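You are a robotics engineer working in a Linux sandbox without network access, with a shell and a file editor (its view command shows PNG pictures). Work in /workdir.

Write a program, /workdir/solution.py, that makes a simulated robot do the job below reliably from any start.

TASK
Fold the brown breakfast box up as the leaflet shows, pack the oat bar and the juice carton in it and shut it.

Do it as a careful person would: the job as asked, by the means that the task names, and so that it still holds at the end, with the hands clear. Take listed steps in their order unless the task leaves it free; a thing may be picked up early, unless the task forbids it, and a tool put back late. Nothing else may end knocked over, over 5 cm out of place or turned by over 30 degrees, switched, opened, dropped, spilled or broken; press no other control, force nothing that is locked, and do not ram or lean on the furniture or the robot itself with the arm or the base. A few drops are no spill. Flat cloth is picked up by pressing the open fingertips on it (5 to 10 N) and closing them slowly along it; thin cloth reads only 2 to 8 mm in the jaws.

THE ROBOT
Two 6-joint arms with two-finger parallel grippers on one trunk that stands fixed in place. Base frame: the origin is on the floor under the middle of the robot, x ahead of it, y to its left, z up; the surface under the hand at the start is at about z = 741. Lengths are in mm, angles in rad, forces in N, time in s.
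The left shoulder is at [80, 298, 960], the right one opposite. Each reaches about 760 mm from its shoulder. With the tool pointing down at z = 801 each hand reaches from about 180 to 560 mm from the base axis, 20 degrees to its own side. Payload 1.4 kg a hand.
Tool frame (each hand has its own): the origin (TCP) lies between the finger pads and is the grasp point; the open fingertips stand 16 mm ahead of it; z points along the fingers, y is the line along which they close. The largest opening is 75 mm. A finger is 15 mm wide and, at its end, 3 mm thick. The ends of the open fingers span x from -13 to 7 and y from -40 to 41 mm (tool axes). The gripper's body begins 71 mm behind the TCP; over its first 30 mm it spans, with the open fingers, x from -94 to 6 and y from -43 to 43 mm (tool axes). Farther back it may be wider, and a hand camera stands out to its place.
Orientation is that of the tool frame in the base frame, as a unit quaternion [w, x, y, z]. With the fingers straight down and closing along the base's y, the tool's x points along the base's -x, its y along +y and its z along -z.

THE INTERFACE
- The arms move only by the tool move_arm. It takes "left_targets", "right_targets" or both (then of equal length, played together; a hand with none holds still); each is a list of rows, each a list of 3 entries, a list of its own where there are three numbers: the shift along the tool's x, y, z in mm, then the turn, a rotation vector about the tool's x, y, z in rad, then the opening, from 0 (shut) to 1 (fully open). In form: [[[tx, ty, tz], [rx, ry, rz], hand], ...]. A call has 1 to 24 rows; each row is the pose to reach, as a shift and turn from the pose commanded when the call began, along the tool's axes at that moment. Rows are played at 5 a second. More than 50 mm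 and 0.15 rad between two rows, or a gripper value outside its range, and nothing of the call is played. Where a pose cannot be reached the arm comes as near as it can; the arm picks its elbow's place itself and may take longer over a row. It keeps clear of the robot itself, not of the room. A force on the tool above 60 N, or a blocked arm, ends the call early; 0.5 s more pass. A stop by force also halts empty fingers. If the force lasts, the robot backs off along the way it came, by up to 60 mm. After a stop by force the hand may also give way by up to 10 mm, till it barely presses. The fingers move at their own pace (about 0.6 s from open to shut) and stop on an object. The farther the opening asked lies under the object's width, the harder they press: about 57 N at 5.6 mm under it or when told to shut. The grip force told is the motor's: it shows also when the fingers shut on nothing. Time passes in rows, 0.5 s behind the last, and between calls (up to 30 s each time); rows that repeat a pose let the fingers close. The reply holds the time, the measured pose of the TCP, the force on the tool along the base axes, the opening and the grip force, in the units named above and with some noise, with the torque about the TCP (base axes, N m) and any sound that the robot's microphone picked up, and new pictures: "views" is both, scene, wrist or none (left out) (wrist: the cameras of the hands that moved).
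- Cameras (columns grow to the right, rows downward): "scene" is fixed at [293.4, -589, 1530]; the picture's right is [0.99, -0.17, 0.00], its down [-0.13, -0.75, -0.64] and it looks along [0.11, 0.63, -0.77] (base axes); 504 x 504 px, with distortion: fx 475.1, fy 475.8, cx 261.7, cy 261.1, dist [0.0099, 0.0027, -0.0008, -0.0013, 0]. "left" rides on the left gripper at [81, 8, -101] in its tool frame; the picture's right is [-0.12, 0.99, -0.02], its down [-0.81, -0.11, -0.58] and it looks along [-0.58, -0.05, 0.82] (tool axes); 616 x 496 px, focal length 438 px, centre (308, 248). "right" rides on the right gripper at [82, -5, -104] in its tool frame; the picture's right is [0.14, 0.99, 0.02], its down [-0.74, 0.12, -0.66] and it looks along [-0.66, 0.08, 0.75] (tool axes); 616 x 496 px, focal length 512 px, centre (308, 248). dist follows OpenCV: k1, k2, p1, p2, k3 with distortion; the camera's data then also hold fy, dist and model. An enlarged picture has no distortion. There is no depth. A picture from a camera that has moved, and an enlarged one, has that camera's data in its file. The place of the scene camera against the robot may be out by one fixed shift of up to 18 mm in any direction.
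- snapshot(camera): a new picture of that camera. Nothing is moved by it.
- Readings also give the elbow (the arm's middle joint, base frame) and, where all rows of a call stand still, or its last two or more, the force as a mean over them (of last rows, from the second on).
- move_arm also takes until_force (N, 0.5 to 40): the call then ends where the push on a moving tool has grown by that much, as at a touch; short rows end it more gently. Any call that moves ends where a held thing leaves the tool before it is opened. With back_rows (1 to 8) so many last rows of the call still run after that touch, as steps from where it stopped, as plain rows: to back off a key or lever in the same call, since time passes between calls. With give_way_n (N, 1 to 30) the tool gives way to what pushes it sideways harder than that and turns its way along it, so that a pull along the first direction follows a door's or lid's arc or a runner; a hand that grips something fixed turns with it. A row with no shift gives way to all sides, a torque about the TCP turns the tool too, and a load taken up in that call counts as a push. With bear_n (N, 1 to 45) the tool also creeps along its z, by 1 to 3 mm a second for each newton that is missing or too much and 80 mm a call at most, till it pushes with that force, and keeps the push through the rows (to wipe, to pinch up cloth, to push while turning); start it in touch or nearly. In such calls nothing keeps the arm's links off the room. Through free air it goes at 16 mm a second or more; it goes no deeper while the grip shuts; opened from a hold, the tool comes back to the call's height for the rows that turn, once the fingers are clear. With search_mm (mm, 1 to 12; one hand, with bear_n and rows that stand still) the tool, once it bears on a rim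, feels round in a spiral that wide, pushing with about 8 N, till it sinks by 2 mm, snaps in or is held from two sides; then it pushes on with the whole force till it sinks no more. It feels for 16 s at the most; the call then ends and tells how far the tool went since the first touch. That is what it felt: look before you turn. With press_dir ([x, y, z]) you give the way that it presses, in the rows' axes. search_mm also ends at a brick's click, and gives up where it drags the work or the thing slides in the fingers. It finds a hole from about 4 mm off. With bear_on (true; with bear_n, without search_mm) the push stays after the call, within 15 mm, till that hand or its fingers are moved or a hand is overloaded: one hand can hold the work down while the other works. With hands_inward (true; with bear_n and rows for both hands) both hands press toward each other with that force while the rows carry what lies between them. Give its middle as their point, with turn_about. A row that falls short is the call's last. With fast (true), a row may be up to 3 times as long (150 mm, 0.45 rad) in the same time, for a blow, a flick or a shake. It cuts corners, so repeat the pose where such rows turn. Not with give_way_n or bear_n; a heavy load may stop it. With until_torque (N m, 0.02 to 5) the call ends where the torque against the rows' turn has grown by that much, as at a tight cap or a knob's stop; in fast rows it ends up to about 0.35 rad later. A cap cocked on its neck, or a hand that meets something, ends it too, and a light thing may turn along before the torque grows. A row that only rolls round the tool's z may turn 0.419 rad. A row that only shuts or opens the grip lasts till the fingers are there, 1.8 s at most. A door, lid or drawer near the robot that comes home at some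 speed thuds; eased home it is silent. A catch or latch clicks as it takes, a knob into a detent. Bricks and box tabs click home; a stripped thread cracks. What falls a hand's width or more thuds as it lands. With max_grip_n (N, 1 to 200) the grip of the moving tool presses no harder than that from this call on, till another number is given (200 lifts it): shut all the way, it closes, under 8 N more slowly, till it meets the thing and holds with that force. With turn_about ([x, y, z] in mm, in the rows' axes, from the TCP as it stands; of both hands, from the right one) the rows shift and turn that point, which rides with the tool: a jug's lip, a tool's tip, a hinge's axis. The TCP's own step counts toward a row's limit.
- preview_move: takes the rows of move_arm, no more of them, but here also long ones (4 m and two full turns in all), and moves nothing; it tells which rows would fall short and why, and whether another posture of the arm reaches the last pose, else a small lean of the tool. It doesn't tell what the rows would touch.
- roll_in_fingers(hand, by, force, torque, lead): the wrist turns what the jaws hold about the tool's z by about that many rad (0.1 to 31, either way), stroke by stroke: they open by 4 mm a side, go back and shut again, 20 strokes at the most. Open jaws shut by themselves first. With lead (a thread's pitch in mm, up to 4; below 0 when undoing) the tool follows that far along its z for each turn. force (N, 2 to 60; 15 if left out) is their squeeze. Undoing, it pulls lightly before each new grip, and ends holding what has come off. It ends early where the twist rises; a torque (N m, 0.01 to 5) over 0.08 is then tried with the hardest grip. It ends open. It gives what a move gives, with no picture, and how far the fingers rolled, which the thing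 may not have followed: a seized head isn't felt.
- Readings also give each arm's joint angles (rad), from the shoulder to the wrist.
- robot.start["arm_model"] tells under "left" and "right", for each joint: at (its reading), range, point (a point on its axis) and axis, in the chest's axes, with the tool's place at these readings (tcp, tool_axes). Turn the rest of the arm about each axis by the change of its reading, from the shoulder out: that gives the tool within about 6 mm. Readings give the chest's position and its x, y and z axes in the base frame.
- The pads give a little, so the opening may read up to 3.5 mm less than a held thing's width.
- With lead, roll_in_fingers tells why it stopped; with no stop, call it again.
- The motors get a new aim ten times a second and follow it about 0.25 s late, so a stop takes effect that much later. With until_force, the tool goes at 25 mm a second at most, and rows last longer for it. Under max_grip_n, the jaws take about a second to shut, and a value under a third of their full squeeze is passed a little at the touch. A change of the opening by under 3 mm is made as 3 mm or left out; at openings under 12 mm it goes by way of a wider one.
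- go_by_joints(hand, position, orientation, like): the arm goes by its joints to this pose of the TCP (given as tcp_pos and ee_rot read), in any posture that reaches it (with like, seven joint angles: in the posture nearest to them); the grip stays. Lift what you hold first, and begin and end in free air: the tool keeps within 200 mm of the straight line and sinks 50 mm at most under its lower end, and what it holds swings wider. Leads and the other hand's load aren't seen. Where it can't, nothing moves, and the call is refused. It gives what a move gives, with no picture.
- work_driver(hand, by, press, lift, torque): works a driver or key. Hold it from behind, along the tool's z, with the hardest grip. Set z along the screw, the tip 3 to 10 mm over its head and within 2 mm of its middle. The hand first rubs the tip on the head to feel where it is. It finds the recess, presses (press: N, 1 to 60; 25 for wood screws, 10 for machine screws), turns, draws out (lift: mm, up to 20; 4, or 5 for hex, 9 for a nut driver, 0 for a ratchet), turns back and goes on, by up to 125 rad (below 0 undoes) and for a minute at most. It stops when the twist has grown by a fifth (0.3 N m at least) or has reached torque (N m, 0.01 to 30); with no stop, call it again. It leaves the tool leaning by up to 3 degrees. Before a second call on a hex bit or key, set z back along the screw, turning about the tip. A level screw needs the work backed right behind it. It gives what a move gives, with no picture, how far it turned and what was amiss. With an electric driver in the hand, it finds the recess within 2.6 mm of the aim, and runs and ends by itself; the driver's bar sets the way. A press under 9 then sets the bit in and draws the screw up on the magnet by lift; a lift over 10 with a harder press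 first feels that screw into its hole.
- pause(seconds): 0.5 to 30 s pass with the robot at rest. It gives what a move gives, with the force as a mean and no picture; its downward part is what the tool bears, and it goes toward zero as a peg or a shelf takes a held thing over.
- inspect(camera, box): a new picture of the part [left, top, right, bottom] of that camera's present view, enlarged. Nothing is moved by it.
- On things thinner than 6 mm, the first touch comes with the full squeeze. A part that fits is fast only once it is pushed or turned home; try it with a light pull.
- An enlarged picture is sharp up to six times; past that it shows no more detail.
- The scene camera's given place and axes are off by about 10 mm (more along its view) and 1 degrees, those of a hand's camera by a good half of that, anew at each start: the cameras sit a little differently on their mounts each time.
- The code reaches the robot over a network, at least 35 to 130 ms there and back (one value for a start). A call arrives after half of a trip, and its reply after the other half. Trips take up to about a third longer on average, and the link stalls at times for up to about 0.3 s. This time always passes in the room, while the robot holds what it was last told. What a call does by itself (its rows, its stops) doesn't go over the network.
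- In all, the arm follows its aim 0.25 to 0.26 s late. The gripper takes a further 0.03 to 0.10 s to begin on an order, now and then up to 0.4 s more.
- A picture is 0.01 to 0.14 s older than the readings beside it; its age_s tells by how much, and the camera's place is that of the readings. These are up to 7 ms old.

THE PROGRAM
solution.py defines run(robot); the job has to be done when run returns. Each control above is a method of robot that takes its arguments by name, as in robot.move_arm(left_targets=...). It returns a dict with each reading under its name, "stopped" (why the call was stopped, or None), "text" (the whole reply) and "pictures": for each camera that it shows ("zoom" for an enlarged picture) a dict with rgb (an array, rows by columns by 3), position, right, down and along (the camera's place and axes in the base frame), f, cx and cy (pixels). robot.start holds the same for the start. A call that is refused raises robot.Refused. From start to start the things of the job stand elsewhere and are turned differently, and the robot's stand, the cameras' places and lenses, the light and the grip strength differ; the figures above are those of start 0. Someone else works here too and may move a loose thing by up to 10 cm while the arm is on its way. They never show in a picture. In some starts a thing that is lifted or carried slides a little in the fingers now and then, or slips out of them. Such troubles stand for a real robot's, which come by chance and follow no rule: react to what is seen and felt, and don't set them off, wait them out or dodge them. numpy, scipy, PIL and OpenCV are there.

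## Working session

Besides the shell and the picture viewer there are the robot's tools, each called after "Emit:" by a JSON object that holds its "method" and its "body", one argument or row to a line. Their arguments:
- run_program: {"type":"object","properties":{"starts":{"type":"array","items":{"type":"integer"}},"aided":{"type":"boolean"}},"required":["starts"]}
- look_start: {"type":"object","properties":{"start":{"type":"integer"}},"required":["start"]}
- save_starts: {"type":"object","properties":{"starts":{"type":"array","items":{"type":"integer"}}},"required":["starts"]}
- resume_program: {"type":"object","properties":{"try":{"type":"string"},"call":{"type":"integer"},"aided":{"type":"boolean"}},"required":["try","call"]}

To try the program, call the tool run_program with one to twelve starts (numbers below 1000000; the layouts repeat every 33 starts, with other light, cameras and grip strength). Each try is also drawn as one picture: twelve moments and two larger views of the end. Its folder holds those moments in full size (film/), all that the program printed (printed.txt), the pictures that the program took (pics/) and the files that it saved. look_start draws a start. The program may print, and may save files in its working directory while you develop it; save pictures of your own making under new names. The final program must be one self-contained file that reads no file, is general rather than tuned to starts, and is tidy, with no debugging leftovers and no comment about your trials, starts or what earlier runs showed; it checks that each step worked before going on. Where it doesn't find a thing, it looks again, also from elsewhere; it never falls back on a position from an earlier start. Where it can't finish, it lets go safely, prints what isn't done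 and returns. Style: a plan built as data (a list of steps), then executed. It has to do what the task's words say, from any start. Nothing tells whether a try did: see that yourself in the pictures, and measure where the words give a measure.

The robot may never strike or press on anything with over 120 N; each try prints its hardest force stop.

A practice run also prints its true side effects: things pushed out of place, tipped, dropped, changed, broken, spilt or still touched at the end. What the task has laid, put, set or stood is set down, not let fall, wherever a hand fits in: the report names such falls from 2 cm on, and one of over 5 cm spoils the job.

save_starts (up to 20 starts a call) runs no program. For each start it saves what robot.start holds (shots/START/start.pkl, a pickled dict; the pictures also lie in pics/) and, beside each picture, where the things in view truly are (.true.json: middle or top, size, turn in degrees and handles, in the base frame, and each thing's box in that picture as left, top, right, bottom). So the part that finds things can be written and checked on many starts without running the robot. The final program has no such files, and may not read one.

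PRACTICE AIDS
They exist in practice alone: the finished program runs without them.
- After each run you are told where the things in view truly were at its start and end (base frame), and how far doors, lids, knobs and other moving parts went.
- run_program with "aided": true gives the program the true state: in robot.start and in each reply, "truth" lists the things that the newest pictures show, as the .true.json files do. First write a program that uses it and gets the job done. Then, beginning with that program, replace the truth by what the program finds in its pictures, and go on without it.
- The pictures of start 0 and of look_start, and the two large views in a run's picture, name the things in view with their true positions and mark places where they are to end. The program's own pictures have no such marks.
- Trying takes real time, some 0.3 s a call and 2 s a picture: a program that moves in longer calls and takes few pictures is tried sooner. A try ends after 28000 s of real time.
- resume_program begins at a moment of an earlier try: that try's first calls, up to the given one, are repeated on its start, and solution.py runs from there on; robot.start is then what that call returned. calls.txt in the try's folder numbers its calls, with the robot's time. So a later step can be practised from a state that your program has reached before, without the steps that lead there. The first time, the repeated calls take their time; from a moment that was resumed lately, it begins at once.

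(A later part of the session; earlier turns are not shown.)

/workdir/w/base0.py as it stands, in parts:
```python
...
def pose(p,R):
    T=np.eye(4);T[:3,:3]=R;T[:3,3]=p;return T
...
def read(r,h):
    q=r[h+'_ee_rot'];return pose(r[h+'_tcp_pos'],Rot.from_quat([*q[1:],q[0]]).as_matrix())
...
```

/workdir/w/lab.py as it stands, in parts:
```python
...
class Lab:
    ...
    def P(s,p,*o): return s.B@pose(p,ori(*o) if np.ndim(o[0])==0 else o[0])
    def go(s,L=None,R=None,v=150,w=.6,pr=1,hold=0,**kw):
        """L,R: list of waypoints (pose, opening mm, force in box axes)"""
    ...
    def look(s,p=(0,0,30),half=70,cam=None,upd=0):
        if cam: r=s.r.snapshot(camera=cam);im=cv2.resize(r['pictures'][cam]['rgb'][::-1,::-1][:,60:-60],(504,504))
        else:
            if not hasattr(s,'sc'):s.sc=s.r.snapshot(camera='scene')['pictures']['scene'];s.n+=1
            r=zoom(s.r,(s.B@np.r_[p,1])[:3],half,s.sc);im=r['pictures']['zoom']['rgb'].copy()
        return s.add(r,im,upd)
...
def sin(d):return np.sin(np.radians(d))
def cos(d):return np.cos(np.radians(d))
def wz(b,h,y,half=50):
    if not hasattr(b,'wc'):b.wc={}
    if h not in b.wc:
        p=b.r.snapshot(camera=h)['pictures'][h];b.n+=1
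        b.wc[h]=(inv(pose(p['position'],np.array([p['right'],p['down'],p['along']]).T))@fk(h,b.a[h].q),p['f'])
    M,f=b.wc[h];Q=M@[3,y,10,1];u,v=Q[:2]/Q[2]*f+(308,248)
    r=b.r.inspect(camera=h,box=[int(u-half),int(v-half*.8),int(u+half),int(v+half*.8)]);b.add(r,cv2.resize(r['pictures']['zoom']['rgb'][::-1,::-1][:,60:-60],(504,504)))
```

Emit:
{"method": "resume_program", "body": {
  "try": "009_start6",
  "call": 13,
  "aided": true
}}

```text
start 6: the program ran to its end; ended at 75 s after 32 calls; force stops 0; side effects: togo is still touched; picture: runs/011_start6/film.png
truly, at the start (base frame, mm): brown breakfast box middle [405.0, 51.0, 734.0], turned -86.0 degrees; oat bar middle [398.0, 422.0, 742.0], turned -111.0 degrees; brown breakfast box inside top [409.0, 51.0, 735.0], turned -86.0 degrees; juice carton middle [639.0, -189.0, 748.0], turned -176.0 degrees; brown breakfast box left front ear middle [297.0, 179.0, 734.0], turned to -0.0 degrees (shut 90.0, open 0.0); brown breakfast box left outer wall middle [396.0, 194.0, 734.0], turned to 0.0 degrees (shut 90.0, open 0.0); brown breakfast box left wall top middle [393.0, 231.0, 734.0], turned to 0.0 degrees (shut 90.0, open 0.0); brown breakfast box left inner wall middle [391.0, 269.0, 734.0], turned to 0.0 degrees (shut 90.0, open 0.0); brown breakfast box front wall middle [304.0, 45.0, 734.0], turned to 0.0 degrees (shut 90.0, open 0.0); brown breakfast box left back ear middle [496.0, 192.0, 734.0], turned to 0.0 degrees (shut 90.0, open 0.0); brown breakfast box back wall middle [506.0, 57.0, 734.0], turned to -0.0 degrees (shut 90.0, open 0.0); brown breakfast box right inner wall middle [418.0, -167.0, 734.0], turned to 0.0 degrees (shut 90.0, open 0.0); brown breakfast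 box right front ear middle [314.0, -90.0, 734.0], turned to -0.0 degrees (shut 90.0, open 0.0); brown breakfast box right outer wall middle [414.0, -92.0, 734.0], turned to 0.0 degrees (shut 90.0, open 0.0); brown breakfast box right wall top middle [416.0, -130.0, 734.0], turned to 0.0 degrees (shut 90.0, open 0.0); brown breakfast box left lid wing middle [598.0, 186.0, 734.0], turned to 0.0 degrees (shut 90.0, open 0.0)
truly, at the end (base frame, mm): brown breakfast box middle [405.0, 51.0, 734.0], turned -86.0 degrees; oat bar middle [398.0, 422.0, 742.0], turned -111.0 degrees; brown breakfast box inside top [409.0, 51.0, 735.0], turned -86.0 degrees; juice carton middle [639.0, -189.0, 748.0], turned -176.0 degrees; brown breakfast box left outer wall middle [396.0, 194.0, 734.0], turned to 0.0 degrees (shut 90.0, open 0.0); brown breakfast box right front ear middle [314.0, -90.0, 734.0], turned to -0.0 degrees (shut 90.0, open 0.0); brown breakfast box left wall top middle [393.0, 231.0, 734.0], turned to -0.0 degrees (shut 90.0, open 0.0); brown breakfast box front wall middle [304.0, 45.0, 734.0], turned to 0.0 degrees (shut 90.0, open 0.0); brown breakfast box left back ear middle [496.0, 192.0, 734.0], turned to 0.0 degrees (shut 90.0, open 0.0); brown breakfast box back wall middle [506.0, 57.0, 734.0], turned to 0.0 degrees (shut 90.0, open 0.0); brown breakfast box left front ear middle [297.0, 179.0, 734.0], turned to 0.0 degrees (shut 90.0, open 0.0); brown breakfast box left inner wall middle [391.0, 269.0, 734.0], turned to -0.0 degrees (shut 90.0, open 0.0); brown breakfast box right outer wall middle [414.0, -92.0, 734.0], turned to -0.0 degrees (shut 90.0, open 0.0); brown breakfast box right wall top middle [416.0, -130.0, 734.0], turned to -0.0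 degrees (shut 90.0, open 0.0); brown breakfast box right inner wall middle [418.0, -167.0, 734.0], turned to 0.0 degrees (shut 90.0, open 0.0); brown breakfast box left lid wing middle [598.0, 186.0, 734.0], turned to 0.0 degrees (shut 90.0, open 0.0)
truly, parts that move: brown breakfast box left front ear turns from 90 (shut) to 0 (open) degrees: -0 at the start, -0 to -0 on the way, 0 at the end; brown breakfast box left outer wall turns from 90 (shut) to 0 (open) degrees: 0 at the start, 0 to 0 on the way, 0 at the end; brown breakfast box left wall top turns from 90 (shut) to 0 (open) degrees: 0 at the start, 0 to 0 on the way, -0 at the end; brown breakfast box left inner wall turns from 90 (shut) to 0 (open) degrees: 0 at the start, 0 to 0 on the way, -0 at the end; brown breakfast box front wall turns from 90 (shut) to 0 (open) degrees: 0 at the start, 0 to 4.8 on the way, 0 at the end; brown breakfast box left back ear turns from 90 (shut) to 0 (open) degrees: 0 at the start, 0 to 0 on the way, 0 at the end; brown breakfast box back wall turns from 90 (shut) to 0 (open) degrees: -0 at the start, -0 to -0 on the way, 0 at the end; brown breakfast box right inner wall turns from 90 (shut) to 0 (open) degrees: 0 at the start, 0 to 0 on the way, 0 at the end
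resumed (np.float64(0.8000000000000753), '/workdir/runs/009_start6/state.pkl')
1 r [  65.  -110.8   27.4] err [ 2.8 11.4  1.3] f [-0.9  0.9  2.5] op 40.0
       box [0.2 0.1 0. ] -86.0 t0
3 r [  65.  -102.6   43.2] err [-4.  13.4 -0.4] f [ 0.4 -0.   0.8] op 40.0
       box [0.2 0.1 0. ] -86.0 t0
5 r [ 65.  -90.6  56.2] err [-1.7  6.2 -3.3] f [ 0.5  0.5 -1.3] op 40.0
       box [0.2 0.1 0. ] -86.0 t0
8 r [ 85.  -76.9  55. ] err [ 3.3 -1.3 -1.9] f [-0.1 -0.8  1.8] op 40.0
       box [0.2 0.1 0. ] -86.0 t0
       box [0.2 0.1 0. ] -86.0 t0
14 r [ 85.  -49.7  63.3] err [ 1.6 -1.8 -1.5] f [ 0.   0.3 -0.3] op 40.0
       box [0.2 0.1 0. ] -86.0 t0
       box [0.2 0.1 0. ] -86.0 t0
       box [0.2 0.1 0. ] -86.0 t0
22 r [ 85.  -20.7  50.1] err [-0.1 -2.1 -1.4] f [0.3 0.2 0.8] op 40.0
       box [0.2 0.1 0. ] -86.0 t0
       box [0.2 0.1 0. ] -86.0 t0
28 r [85.   0.1 30.7] err [-0.3 -2.3 -3.4] f [0.3 0.3 0.5] op 40.0
       box [0.2 0.1 0. ] -86.0 t0
       box [0.2 0.1 0. ] -86.0 t0
```

```bash
cd /workdir; cat > solution.py <<'E'
exec(open('/workdir/w/lab.py').read())
def run(robot):
    b=Lab(robot);P=b.P;op=40
    F=lambda p,*o:P(p,*o)@pose([0,-op/2,0],np.eye(3))
    o=(0,-90,12)
    b.go(R=(F([62,-136,0],*o),op,[0,10,-4]),v=20)
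    b.go(R=[(F([62,-66.5-68*cos(A),68*sin(A)],*o),op,[0,10,0]) for A in (5,10)],v=30);wz(b,'right',op/2,80)
    for A in (15,20,30,40,50):
        b.go(R=(F([62,-66.5-68*cos(A),68*sin(A)],*o),op,[0,10-A/10,0]),v=30)
        wz(b,'right',op/2,80)
E
```

```text
(no output)
```

Emit:
{"method": "resume_program", "body": {
  "try": "009_start6",
  "call": 8,
  "aided": true
}}

```text
start 6: the program ran to its end; ended at 20 s after 14 calls; force stops 0; side effects: togo is still touched; picture: runs/012_start6/film.png
truly, at the start (base frame, mm): brown breakfast box middle [405.0, 51.0, 734.0], turned -86.0 degrees; oat bar middle [398.0, 422.0, 742.0], turned -111.0 degrees; brown breakfast box inside top [409.0, 51.0, 735.0], turned -86.0 degrees; juice carton middle [639.0, -189.0, 748.0], turned -176.0 degrees; brown breakfast box left front ear middle [297.0, 179.0, 734.0], turned to -0.0 degrees (shut 90.0, open 0.0); brown breakfast box left outer wall middle [396.0, 194.0, 734.0], turned to 0.0 degrees (shut 90.0, open 0.0); brown breakfast box left wall top middle [393.0, 231.0, 734.0], turned to 0.0 degrees (shut 90.0, open 0.0); brown breakfast box left inner wall middle [391.0, 269.0, 734.0], turned to 0.0 degrees (shut 90.0, open 0.0); brown breakfast box front wall middle [304.0, 45.0, 734.0], turned to 0.0 degrees (shut 90.0, open 0.0); brown breakfast box left back ear middle [496.0, 192.0, 734.0], turned to 0.0 degrees (shut 90.0, open 0.0); brown breakfast box back wall middle [506.0, 57.0, 734.0], turned to -0.0 degrees (shut 90.0, open 0.0); brown breakfast box right inner wall middle [418.0, -167.0, 734.0], turned to 0.0 degrees (shut 90.0, open 0.0); brown breakfast box right front ear middle [314.0, -90.0, 734.0], turned to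 -0.0 degrees (shut 90.0, open 0.0); brown breakfast box right outer wall middle [414.0, -92.0, 734.0], turned to 0.0 degrees (shut 90.0, open 0.0); brown breakfast box right wall top middle [416.0, -130.0, 734.0], turned to 0.0 degrees (shut 90.0, open 0.0); brown breakfast box left lid wing middle [598.0, 186.0, 734.0], turned to 0.0 degrees (shut 90.0, open 0.0)
truly, at the end (base frame, mm): brown breakfast box middle [409.0, 51.0, 734.0], turned -85.0 degrees; oat bar middle [398.0, 422.0, 742.0], turned -111.0 degrees; brown breakfast box inside top [413.0, 51.0, 735.0], turned -85.0 degrees; juice carton middle [639.0, -189.0, 748.0], turned -176.0 degrees; brown breakfast box left outer wall middle [396.0, 193.0, 734.0], turned to 0.0 degrees (shut 90.0, open 0.0); brown breakfast box front wall middle [309.0, 41.0, 734.0], turned to 0.0 degrees (shut 90.0, open 0.0); brown breakfast box left wall top middle [392.0, 231.0, 734.0], turned to -0.0 degrees (shut 90.0, open 0.0); brown breakfast box left back ear middle [496.0, 194.0, 734.0], turned to 0.0 degrees (shut 90.0, open 0.0); brown breakfast box right front ear middle [322.0, -93.0, 734.0], turned to -0.0 degrees (shut 90.0, open 0.0); brown breakfast box back wall middle [510.0, 60.0, 734.0], turned to 0.0 degrees (shut 90.0, open 0.0); brown breakfast box left front ear middle [297.0, 176.0, 734.0], turned to 0.0 degrees (shut 90.0, open 0.0); brown breakfast box right outer wall middle [422.0, -92.0, 734.0], turned to -0.0 degrees (shut 90.0, open 0.0); brown breakfast box left inner wall middle [389.0, 268.0, 734.0], turned to -0.0 degrees (shut 90.0, open 0.0); brown breakfast box right wall top middle [425.0, -130.0, 734.0], turned to 0.0 degrees (shut 90.0, open 0.0); brown breakfast box left lid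 wing middle [598.0, 191.0, 734.0], turned to 0.0 degrees (shut 90.0, open 0.0); brown breakfast box right inner wall middle [429.0, -167.0, 734.0], turned to -0.0 degrees (shut 90.0, open 0.0)
truly, parts that move: brown breakfast box left front ear turns from 90 (shut) to 0 (open) degrees: -0 at the start, -0 to -0 on the way, 0 at the end; brown breakfast box left outer wall turns from 90 (shut) to 0 (open) degrees: 0 at the start, 0 to 0 on the way, 0 at the end; brown breakfast box left wall top turns from 90 (shut) to 0 (open) degrees: 0 at the start, 0 to 0 on the way, -0 at the end; brown breakfast box left inner wall turns from 90 (shut) to 0 (open) degrees: 0 at the start, 0 to 0 on the way, -0 at the end; brown breakfast box front wall turns from 90 (shut) to 0 (open) degrees: 0 at the start, 0 to 11.7 on the way, 0 at the end; brown breakfast box left back ear turns from 90 (shut) to 0 (open) degrees: 0 at the start, 0 to 0 on the way, 0 at the end; brown breakfast box back wall turns from 90 (shut) to 0 (open) degrees: -0 at the start, -0 to -0 on the way, 0 at the end; brown breakfast box right inner wall turns from 90 (shut) to 0 (open) degrees: 0 at the start, 0 to 0 on the way, -0 at the end
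resumed (np.float64(0.9000000000000963), '/workdir/runs/009_start6/state.pkl')
1 r [  62.  -116.4    4.2] err [2.5 4.7 2.6] f [-0.5 10.1 -5.8] op 40.8
2 r [  62.  -113.9   16. ] err [ 5.8  7.9 -2.4] f [-0.6  7.3  3.4] op 40.8
       box [0.4 3.1 0. ] -85.0 t0 fw=5
5 r [  62.  -112.6   21.8] err [ 5.5  6.9 -3.4] f [-0.4  6.1  2.5] op 40.5
       box [0.5 4.1 0. ] -85.0 t0 fw=8
7 r [  62.  -110.8   27.4] err [ 5.8  6.1 -5.1] f [-0.2  5.5  2.6] op 40.5
       box [0.5 4.1 0. ] -85.0 t0 fw=12
9 r [  62.  -105.8   38.2] err [-9.6 33.4 12.5] f [-0.2  0.3  1.6] op 40.0
       box [0.5 4.1 0. ] -85.0 t0
11 r [ 62.  -99.   47.9] err [-9.6 31.1 10.2] f [ 0.3 -0.2  1. ] op 40.0
       box [0.5 4.1 0. ] -85.0 t0
13 r [ 62.  -90.6  56.2] err [-6.9 26.2  8.4] f [ 0.3 -0.1  0.5] op 40.0
       box [0.5 4.1 0. ] -85.0 t0
```

View /workdir/w/m.png

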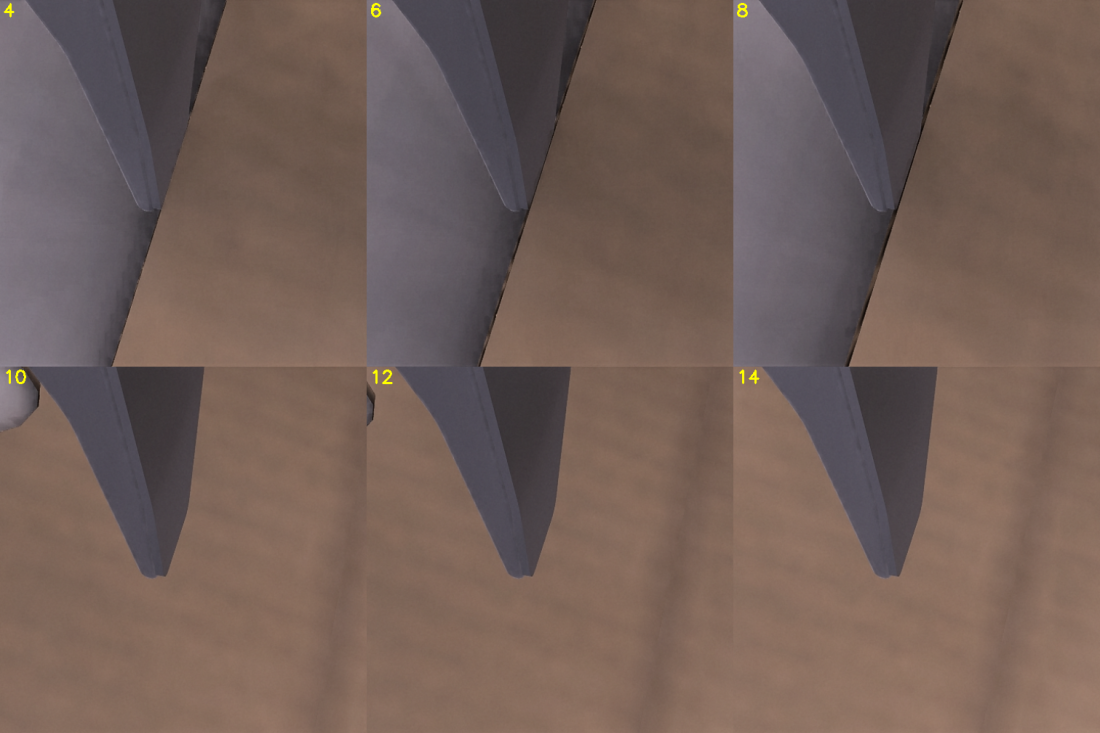

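```bash
cd /workdir; cat > solution.py <<'E'
exec(open('/workdir/w/lab.py').read())
def run(robot):
    b=Lab(robot);P=b.P;op=40
    F=lambda p,*o:P(p,*o)@pose([0,-op/2,0],np.eye(3))
    o=(0,-90,5)
    b.go(L=(None,75,[0,-5,-28]),R=(F([62,-134,0],*o),op,[0,12,-8]),v=20)
    b.go(R=[(F([62,-65-68*cos(A),68*sin(A)],*o),op,[0,12*cos(A)+2*sin(A),-12*sin(A)+2*cos(A)]) for A in (5,15,25,35,45)],v=50);b.look(cam='right')
    b.go(R=F([62,-150,50],*o));b.look(cam='right')
E
```

```text
(no output)
```

Emit:
{"method": "resume_program", "body": {
  "try": "009_start6",
  "call": 8,
  "aided": true
}}

```text
start 6: the program ran to its end; ended at 18 s after 5 calls; force stops 0; side effects: togo is still touched; picture: runs/013_start6/film.png
truly, at the start (base frame, mm): brown breakfast box middle [405.0, 51.0, 734.0], turned -86.0 degrees; oat bar middle [398.0, 422.0, 742.0], turned -111.0 degrees; brown breakfast box inside top [409.0, 51.0, 735.0], turned -86.0 degrees; juice carton middle [639.0, -189.0, 748.0], turned -176.0 degrees; brown breakfast box left front ear middle [297.0, 179.0, 734.0], turned to -0.0 degrees (shut 90.0, open 0.0); brown breakfast box left outer wall middle [396.0, 194.0, 734.0], turned to 0.0 degrees (shut 90.0, open 0.0); brown breakfast box left wall top middle [393.0, 231.0, 734.0], turned to 0.0 degrees (shut 90.0, open 0.0); brown breakfast box left inner wall middle [391.0, 269.0, 734.0], turned to 0.0 degrees (shut 90.0, open 0.0); brown breakfast box front wall middle [304.0, 45.0, 734.0], turned to 0.0 degrees (shut 90.0, open 0.0); brown breakfast box left back ear middle [496.0, 192.0, 734.0], turned to 0.0 degrees (shut 90.0, open 0.0); brown breakfast box back wall middle [506.0, 57.0, 734.0], turned to -0.0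 degrees (shut 90.0, open 0.0); brown breakfast box right inner wall middle [418.0, -167.0, 734.0], turned to 0.0 degrees (shut 90.0, open 0.0); brown breakfast box right front ear middle [314.0, -90.0, 734.0], turned to -0.0 degrees (shut 90.0, open 0.0); brown breakfast box right outer wall middle [414.0, -92.0, 734.0], turned to 0.0 degrees (shut 90.0, open 0.0); brown breakfast box right wall top middle [416.0, -130.0, 734.0], turned to 0.0 degrees (shut 90.0, open 0.0); brown breakfast box left lid wing middle [598.0, 186.0, 734.0], turned to 0.0 degrees (shut 90.0, open 0.0)
truly, at the end (base frame, mm): brown breakfast box middle [408.0, 50.0, 734.0], turned -85.0 degrees; oat bar middle [398.0, 422.0, 742.0], turned -111.0 degrees; brown breakfast box inside top [412.0, 50.0, 735.0], turned -85.0 degrees; juice carton middle [639.0, -189.0, 748.0], turned -176.0 degrees; brown breakfast box left outer wall middle [395.0, 192.0, 734.0], turned to 0.0 degrees (shut 90.0, open 0.0); brown breakfast box front wall middle [308.0, 41.0, 734.0], turned to 0.8 degrees (shut 90.0, open 0.0); brown breakfast box left wall top middle [391.0, 230.0, 734.0], turned to -0.0 degrees (shut 90.0, open 0.0); brown breakfast box right front ear middle [322.0, -94.0, 734.0], turned to 0.0 degrees (shut 90.0, open 0.0); brown breakfast box left back ear middle [495.0, 194.0, 734.0], turned to 0.0 degrees (shut 90.0, open 0.0); brown breakfast box back wall middle [509.0, 60.0, 734.0], turned to 0.0 degrees (shut 90.0, open 0.0); brown breakfast box left front ear middle [296.0, 175.0, 734.0], turned to 0.0 degrees (shut 90.0, open 0.0); brown breakfast box left inner wall middle [388.0, 267.0, 734.0], turned to -0.0 degrees (shut 90.0, open 0.0); brown breakfast box right outer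 wall middle [422.0, -92.0, 734.0], turned to 0.0 degrees (shut 90.0, open 0.0); brown breakfast box right wall top middle [425.0, -130.0, 734.0], turned to 0.0 degrees (shut 90.0, open 0.0); brown breakfast box left lid wing middle [597.0, 191.0, 734.0], turned to 0.0 degrees (shut 90.0, open 0.0); brown breakfast box lid middle [608.0, 69.0, 734.0], turned to -0.0 degrees (shut 90.0, open 0.0)
truly, parts that move: brown breakfast box left front ear turns from 90 (shut) to 0 (open) degrees: -0 at the start, -0 to -0 on the way, 0 at the end; brown breakfast box left outer wall turns from 90 (shut) to 0 (open) degrees: 0 at the start, 0 to 0 on the way, 0 at the end; brown breakfast box left wall top turns from 90 (shut) to 0 (open) degrees: 0 at the start, 0 to 0 on the way, -0 at the end; brown breakfast box left inner wall turns from 90 (shut) to 0 (open) degrees: 0 at the start, 0 to 0 on the way, -0 at the end; brown breakfast box front wall turns from 90 (shut) to 0 (open) degrees: 0 at the start, 0 to 0.8 on the way, 0.8 at the end; brown breakfast box left back ear turns from 90 (shut) to 0 (open) degrees: 0 at the start, 0 to 0 on the way, 0 at the end; brown breakfast box back wall turns from 90 (shut) to 0 (open) degrees: -0 at the start, -0 to -0 on the way, 0 at the end; brown breakfast box right inner wall turns from 90 (shut) to 0 (open) degrees: 0 at the start, 0 to 0 on the way, 0 at the end
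resumed (np.float64(0.9000000000000963), '/workdir/runs/009_start6/state.pkl')
1 l [-70.  10.   0.] err [ -4.2 -11.   -5.4] f [ -0.5  -4.8 -25. ] op 74.8
1 r [  62.  -114.1    1.7] err [2.3 3.4 0.2] f [-0.3 10.5 -7.3] op 40.8
2 r [ 62.  -93.2  49.8] err [  4.2  14.7 -15.1] f [-0.4  4.4  3. ] op 39.4
       box [1.4 3.  0. ] -85.0 t0
4 r [  62.  -130.1   51.7] err [-2.3  8.8 -2.1] f [ 0.6 -2.2  2.5] op 40.0
       box [1.4 3.  0. ] -85.0 t0
```

```bash
cd /workdir; ls; ls w runs; cat w/base0.py; cat w/lab.py; cat solution.py
```

```text
pics
runs
shots
solution.py
start0
w
runs:
002_start3
003_start6
004_start6
005_start6
006_start6
007_start6
008_start6
009_start6
010_start6
011_start6
012_start6
013_start6

w:
base0.py
blank.png
cal6.pkl
cal6b.pkl
cal6c.pkl
cat.py
kin0.py
lab.py
m.png
mont.py
mosaic.py
t1.py
t2.py
t3.py
t4.py
t5.py
t6.py
vis0.py
import numpy as np, pickle, os, time
from scipy.spatial.transform import Rotation as Rot
np.set_printoptions(suppress=True,precision=1,linewidth=200)
def pose(p,R):
    T=np.eye(4);T[:3,:3]=R;T[:3,3]=p;return T
def rv(v): return Rot.from_rotvec(v).as_matrix()
def Rz(d): return rv([0,0,np.radians(d)])
def Ry(d): return rv([0,np.radians(d),0])
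def Rx(d): return rv([np.radians(d),0,0])
def logR(R): return Rot.from_matrix(R).as_rotvec()
DOWN=np.diag([-1.,1,-1])
def read(r,h):
    q=r[h+'_ee_rot'];return pose(r[h+'_tcp_pos'],Rot.from_quat([*q[1:],q[0]]).as_matrix())
def mix(A,B,t):
    return pose(A[:3,3]*(1-t)+B[:3,3]*t,A[:3,:3]@rv(t*logR(A[:3,:3].T@B[:3,:3])))
class Bot:
    def __init__(s,robot):
        s.r=robot;s.last=robot.start;s.cmd={h:read(robot.start,h) for h in('left','right')};s.op={'left':1.,'right':1.};s.log=[]
    def go(s,left=None,right=None,step=40,rstep=.14,op=None,hold=0,**kw):
        g={h:T for h,T in(('left',left),('right',right)) if T is not None}
        n=max(1,*[int(np.ceil(max(np.linalg.norm(T[:3,3]-s.cmd[h][:3,3])/step,np.linalg.norm(logR(s.cmd[h][:3,:3].T@T[:3,:3]))/rstep))) for h,T in g.items()])
        P={h:[mix(s.cmd[h],T,min(1,(i+1)/n)) for i in range(n+hold)] for h,T in g.items()}
        views=kw.pop('views',None)
        m=min(margin(h,T) for h in P for T in P[h])
        if m<.05:print('UNREACHABLE',m,[T[:3,3] for T in g.values()]);return None
        for k in range(0,n+hold,24):
            a={}
            for h in g:
                if op is not None:s.op[h]=op
                I=np.linalg.inv(s.cmd[h]);a[h+'_targets']=[[(I@T)[:3,3].tolist(),logR((I@T)[:3,:3]).tolist(),s.op[h]] for T in P[h][k:k+24]]
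                s.cmd[h]=P[h][k:k+24][-1]
            if views and k+24>=n+hold:a['views']=views
            s.last=r=s.r.move_arm(**a,**kw)
            if r['stopped']:print('STOP',r['stopped']);break
        for h in g:
            M=read(r,h);print(h,'cmd',s.cmd[h][:3,3],'err',M[:3,3]-s.cmd[h][:3,3],np.degrees(logR(M[:3,:3]@s.cmd[h][:3,:3].T)),'F',r[h+'_ft_force'],r[h+'_moment'],r[h+'_opening'],r[h+'_joint angles'])
        s.log.append((dict(s.cmd),r))
        return r
SIDE={'left':1,'right':-1}
LO=np.array([-2.583,-1.536,.035,-1.536,.035,-2.059]);HI=np.array([3.019,2.059,3.054,1.536,3.107,2.059])
def frames(h,q):
    s=SIDE[h];T=np.eye(4);F=[]
    for p,w in (([60,300*s,960],[0,0,-s*q[0]]),([20,0,0],[0,q[1],0]),([0,0,264],[0,q[2]-np.pi/2,0]),([245,0,60],[0,q[3]-np.pi/2,0]),([0,0,-74],[s*(q[4]-np.pi/2),0,0]),([0,0,0],[0,0,s*q[5]])):
        T=T@pose(p,rv(w));F.append(T)
    F.append(T@pose([-44,0,-166.3],DOWN));return F
def fk(h,q): return frames(h,q)[-1]
def ik(h,T):
    s=SIDE[h];R=T[:3,:3]@DOWN;W=T[:3,3]-R@[-44,0,-166.3]-[60,300*s,960]
    a=np.arctan2(W[1],W[0]);M=rv([0,0,-a])@R
    tilt=-np.arcsin(M[1,2]);pitch=np.arctan2(M[0,2],M[2,2]);roll=np.arctan2(M[1,0],M[1,1])
    r=np.hypot(W[0],W[1])-20+74*np.sin(pitch);z=W[2]+74*np.cos(pitch)
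    L1,L2=264,np.hypot(245,60);c=(r*r+z*z-L1*L1-L2*L2)/(2*L1*L2)
    if abs(c)>1:return None
    e=np.arccos(c);q1=np.arctan2(r,z)-np.arctan2(L2*np.sin(e),L1+L2*c);q2=e+np.arctan2(60,245)
    return np.array([-s*a,q1,q2,pitch+np.pi-q1-q2,np.pi/2+s*tilt,s*roll])
def margin(h,T):
    q=ik(h,T)
    return -9 if q is None else min((q-LO).min(),(HI-q).min())
def joints(r,h): return np.delete(r[h+'_joint angles'],2)

def zoom(robot,P,half,p=None):
    p=p or robot.start['pictures']['scene'];d=np.array(P)-p['position'];z=d@p['along']
    u=d@p['right']/z*p['f']+p['cx'];v=d@p['down']/z*p['f']+p['cy']
    u=np.clip(u,half,504-half);v=np.clip(v,half,504-half)
    return robot.inspect(camera='scene',box=[int(u-half),int(v-half),int(u+half),int(v+half)])
exec(open('/workdir/w/base0.py').read())
import glob,cv2
TIP=pose([0.5,0,14],np.eye(3));inv=np.linalg.inv
def jaxes(h,F):return [-SIDE[h]*F[0][:3,2],F[1][:3,1],F[2][:3,1],F[3][:3,1],SIDE[h]*F[4][:3,0],SIDE[h]*F[5][:3,2]]
def grav(h,q):
    F=frames(h,q);ms=[(1,F[1]@[0,0,132,1],1.5),(2,F[2]@[122,0,50,1],1),(3,F[3]@[0,0,-50,1],.5),(4,F[4]@[0,0,-35,1],.4),(5,F[5]@[0,0,-75,1],.7)]
    ax=jaxes(h,F)
    return np.array([sum(np.cross(p[:3]-F[j][:3,3],[0,0,-9.81e-3*m])@ax[j] for k,p,m in ms if k>=j) for j in range(6)])
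def jac(h,q):
    F=frames(h,q);p=(F[-1]@TIP)[:3,3];return np.array([np.cross(a,p-F[j][:3,3]) for j,a in enumerate(jaxes(h,F))]).T/1e3
KP=np.array([80,80,80,10,10,10.]);F0=np.array([5,7.6,6.4,20,19,20])/1e3;F1=np.array([0,2.15,2.15,10,12,0])/1e3
FLEX=np.array([0,.7,-1.5,15,15,0])/1e3;PLAY=np.array([2.5,0,0,5,3.5,6.3])/1e3
CAL6={'left':[0.3,-14.3,-0.3,16.8,-1.5,-5.9,-4.2,-1.7,-1.1,-0.3,-0.6,-4.3,7.7,-1.4,5.8,75.1,29.9,2.1],'right':[-1.0,-17.9,0.1,10.4,0.8,-2.8,5.8,-3.0,-4.0,-1.4,-0.9,0.5,0.6,3.9,14.6,29.1,-8.3,-34.6]}
def ori(az,ld=0,lean=0):
    return rv(np.radians(lean)*np.array([-np.sin(np.radians(ld)),np.cos(np.radians(ld)),0]))@Rz(az+180)@DOWN
class Arm:
    def __init__(s,h,r):
        s.h=h;s.cal=np.array(CAL6[h]);s.q=ik(h,read(r,h));s.cmd=s.q.copy();s.des=s.q.copy();s.dir=np.zeros(6);s.op=75.;s.force=np.zeros(3);s.goal=s.tip(s.q);s.trim=np.zeros(6)
    def base(s):
        c=np.array([60,300*SIDE[s.h],900]);R=rv(s.cal[:3]/1e3);return pose(c-R@c+s.cal[3:6],R)
    def tip(s,q): return s.base()@fk(s.h,q+s.cal[12:]/1e3+FLEX*grav(s.h,q))@TIP
    def solve(s,T):
        q=ik(s.h,inv(s.base())@T@inv(TIP))
        if q is None:raise RuntimeError(f'unreachable {s.h} {T[:3,3]}')
        q=q-s.cal[12:]/1e3;q=q-FLEX*grav(s.h,q)
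        if min((q-LO).min(),(HI-q).min())<.06:raise RuntimeError(f'limit {s.h} {T[:3,3]} {q}')
        return q
class Lab:
    def __init__(s,robot):
        s.r=robot;s.last=robot.start;s.n=0;s.pics=[]
        if robot.start.get('time_s',1)>0:
            key=s.key(robot.start)
            best=min(((abs(k[0]-key[0])*3+abs(np.subtract(k[1:],key[1:])).sum(),f,v) for f in sorted(glob.glob('/workdir/runs/*/state.pkl'))[::-1][:40] for k,v in pickle.load(open(f,'rb')).items()),key=lambda e:e[0])
            s.restore(best[2]);print('resumed',best[:2])
        else:
            s.a={h:Arm(h,robot.start) for h in SIDE};s.B=None;s.truth(robot.start,0)
        s.states={}
    def key(s,r): return (r['time_s'],tuple(r['left_tcp_pos']),tuple(r['right_tcp_pos']))
    def restore(s,d):
        arms,s.B=pickle.loads(d);s.a={}
        for h in SIDE:s.a[h]=Arm.__new__(Arm);s.a[h].__dict__.update(arms[h])
    def note(s,r):
        s.last=r;s.n+=1
        for h in SIDE:s.a[h].q=ik(h,read(r,h))
        t=[l for l in r['text'].split('\n') if not l.startswith(('left_','right_','chest','time_s')) and 'joints allow' not in l]
        if t or r['stopped']:print('   !!',s.n,t,r['stopped'])
        s.states[s.key(r)]=pickle.dumps(({h:a.__dict__ for h,a in s.a.items()},s.B));pickle.dump(s.states,open('state.pkl','wb'))
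    def truth(s,r,pr=1,upd=0):
        out=[]
        for t in r.get('truth',[]):
            n=t['name'][20:]
            if t['name']=='brown breakfast box':
                B=pose(np.array(t['centre'])-[0,0,1.5],Rz(t['yaw']))
                if s.B is None:s.B=B
                out.append(f"box {(inv(s.B)@B)[:3,3]} {t['yaw']} t{t['tilt']}")
                if upd:B[2,3]=s.B[2,3];s.B=B
            elif 'now' in t and abs(t['now'])>1:out.append(''.join(w[0] for w in n.split())+f"={t['now']:.0f}")
        if pr:print('      ',' '.join(sorted(out)))
    def sync(s,h,T):
        a=s.a[h];q=a.solve(T);M=fk(h,q);Q=Rot.from_matrix(M[:3,:3]).as_quat()
        r=s.r.go_by_joints(hand=h,position=M[:3,3].tolist(),orientation=[Q[3],*Q[:3]]);a.cmd=q.copy();a.des=q.copy();a.goal=T;a.dir*=0;s.note(r)
    def P(s,p,*o): return s.B@pose(p,ori(*o) if np.ndim(o[0])==0 else o[0])
    def go(s,L=None,R=None,v=150,w=.6,pr=1,hold=0,**kw):
        """L,R: list of waypoints (pose, opening mm, force in box axes)"""
        g={h:([W] if not isinstance(W,list) else W) for h,W in(('left',L),('right',R)) if W is not None}
        rows={h:[] for h in g}
        for i in range(max(map(len,g.values()))):
            seg={}
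            for h in g:
                a=s.a[h];W=g[h][min(i,len(g[h])-1)];W=W if isinstance(W,tuple) else (W,)
                seg[h]=(a.goal,a.op,a.force,a.goal if W[0] is None else W[0],a.op if len(W)<2 or W[1] is None else W[1],np.zeros(3) if len(W)<3 else s.B[:3,:3]@W[2])
            n=int(np.ceil(max(1,*[max(np.linalg.norm(e[3][:3,3]-e[0][:3,3])/v,np.linalg.norm(logR(e[0][:3,:3].T@e[3][:3,:3]))/w,np.linalg.norm(e[5]-e[2])/20)*5 for e in seg.values()])))
            for k in range(1,n+1):
                new={}
                for h,e in seg.items():
                    a=s.a[h];t=k/n;a.goal=mix(e[0],e[3],t);a.op=e[4];a.force=e[2]*(1-t)+e[5]*t
                    q=a.solve(a.goal);a.dir=np.clip(a.dir+(q-a.des)/.002,-1,1);a.des=q;tau=jac(h,q).T@a.force
                    new[h]=q+a.dir*(F0+F1*abs(grav(h,q)-tau))+tau/KP+a.trim
                prev={h:rows[h][-1][0] if rows[h] else s.a[h].cmd for h in g};D=[inv(fk(h,prev[h]))@fk(h,new[h]) for h in g]
                m=int(np.ceil(max(1,*[max(np.linalg.norm(d[:3,3])/48,np.linalg.norm(logR(d[:3,:3]))/.145) for d in D])))
                for h in g:rows[h]+=[(prev[h]+(new[h]-prev[h])*(j+1)/m,s.a[h].op) for j in range(m)]
        for h in g:rows[h]+=rows[h][-1:]*hold
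        s.play(rows,**kw)
        if pr:
            for h in g:s.show(h)
    def play(s,rows,**kw):
        for k in range(0,len(next(iter(rows.values()))),24):
            args={}
            for h in rows:
                a=s.a[h];I=inv(fk(h,a.cmd));D=[(I@fk(h,q),o) for q,o in rows[h][k:k+24]]
                args[h+'_targets']=[[T[:3,3].tolist(),logR(T[:3,:3]).tolist(),o/75] for T,o in D];a.cmd=rows[h][k:k+24][-1][0]
            s.note(s.r.move_arm(**args,**kw))
    def show(s,h):
        a=s.a[h];T=a.tip(a.q);I=inv(s.B);f=np.linalg.lstsq((jac(h,a.q)/KP/(F0+F1*abs(grav(h,a.q)))).T,(a.cmd-a.q)/(F0+F1*abs(grav(h,a.q)))-a.dir,rcond=None)[0]
        print(s.n,h[0],(I@a.goal)[:3,3],'err',I[:3,:3]@(T[:3,3]-a.goal[:3,3]),'f',I[:3,:3]@f,'op',s.last[h+'_opening'])
    def settle(s,h,n=2):
        a=s.a[h]
        for i in range(n):
            e=a.des-a.q
            if np.linalg.norm(jac(h,a.q)@e)<.0008:break
            big=abs(e)>np.array([1,1,1,2,2,6])*1.2e-3;same=np.sign(e)*a.dir>.9;fr=F0+F1*abs(grav(h,a.q))
            c=np.where(big,np.where(same,a.cmd+e,a.des+np.sign(e)*fr),a.cmd);a.dir=np.where(big,np.sign(e),a.dir)
            s.play({h:[((a.cmd+c)/2,a.op),(c,a.op)]})
        s.show(h)
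    def look(s,p=(0,0,30),half=70,cam=None,upd=0):
        if cam: r=s.r.snapshot(camera=cam);im=cv2.resize(r['pictures'][cam]['rgb'][::-1,::-1][:,60:-60],(504,504))
        else:
            if not hasattr(s,'sc'):s.sc=s.r.snapshot(camera='scene')['pictures']['scene'];s.n+=1
            r=zoom(s.r,(s.B@np.r_[p,1])[:3],half,s.sc);im=r['pictures']['zoom']['rgb'].copy()
        return s.add(r,im,upd)
    def add(s,r,im,upd=0):
        s.n+=1;s.truth(r,upd=upd);cv2.putText(im,str(s.n),(4,22),0,.8,(255,255,0),2);s.pics.append(im)
        c=3 if len(s.pics)<7 else 4 if len(s.pics)<17 else 5
        P=s.pics+[im*0]*(-len(s.pics)%c);M=np.vstack([np.hstack(P[i:i+c]) for i in range(0,len(P),c)]);f=min(1,1100/M.shape[1])
        cv2.imwrite('/workdir/w/m.png',cv2.resize(M[...,::-1],None,fx=f,fy=f,interpolation=cv2.INTER_AREA));return r
def sin(d):return np.sin(np.radians(d))
def cos(d):return np.cos(np.radians(d))
def wz(b,h,y,half=50):
    if not hasattr(b,'wc'):b.wc={}
    if h not in b.wc:
        p=b.r.snapshot(camera=h)['pictures'][h];b.n+=1
        b.wc[h]=(inv(pose(p['position'],np.array([p['right'],p['down'],p['along']]).T))@fk(h,b.a[h].q),p['f'])
    M,f=b.wc[h];Q=M@[3,y,10,1];u,v=Q[:2]/Q[2]*f+(308,248)
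    r=b.r.inspect(camera=h,box=[int(u-half),int(v-half*.8),int(u+half),int(v+half*.8)]);b.add(r,cv2.resize(r['pictures']['zoom']['rgb'][::-1,::-1][:,60:-60],(504,504)))
exec(open('/workdir/w/lab.py').read())
def run(robot):
    b=Lab(robot);P=b.P;op=40
    F=lambda p,*o:P(p,*o)@pose([0,-op/2,0],np.eye(3))
    o=(0,-90,5)
    b.go(L=(None,75,[0,-5,-28]),R=(F([62,-134,0],*o),op,[0,12,-8]),v=20)
    b.go(R=[(F([62,-65-68*cos(A),68*sin(A)],*o),op,[0,12*cos(A)+2*sin(A),-12*sin(A)+2*cos(A)]) for A in (5,15,25,35,45)],v=50);b.look(cam='right')
    b.go(R=F([62,-150,50],*o));b.look(cam='right')
```

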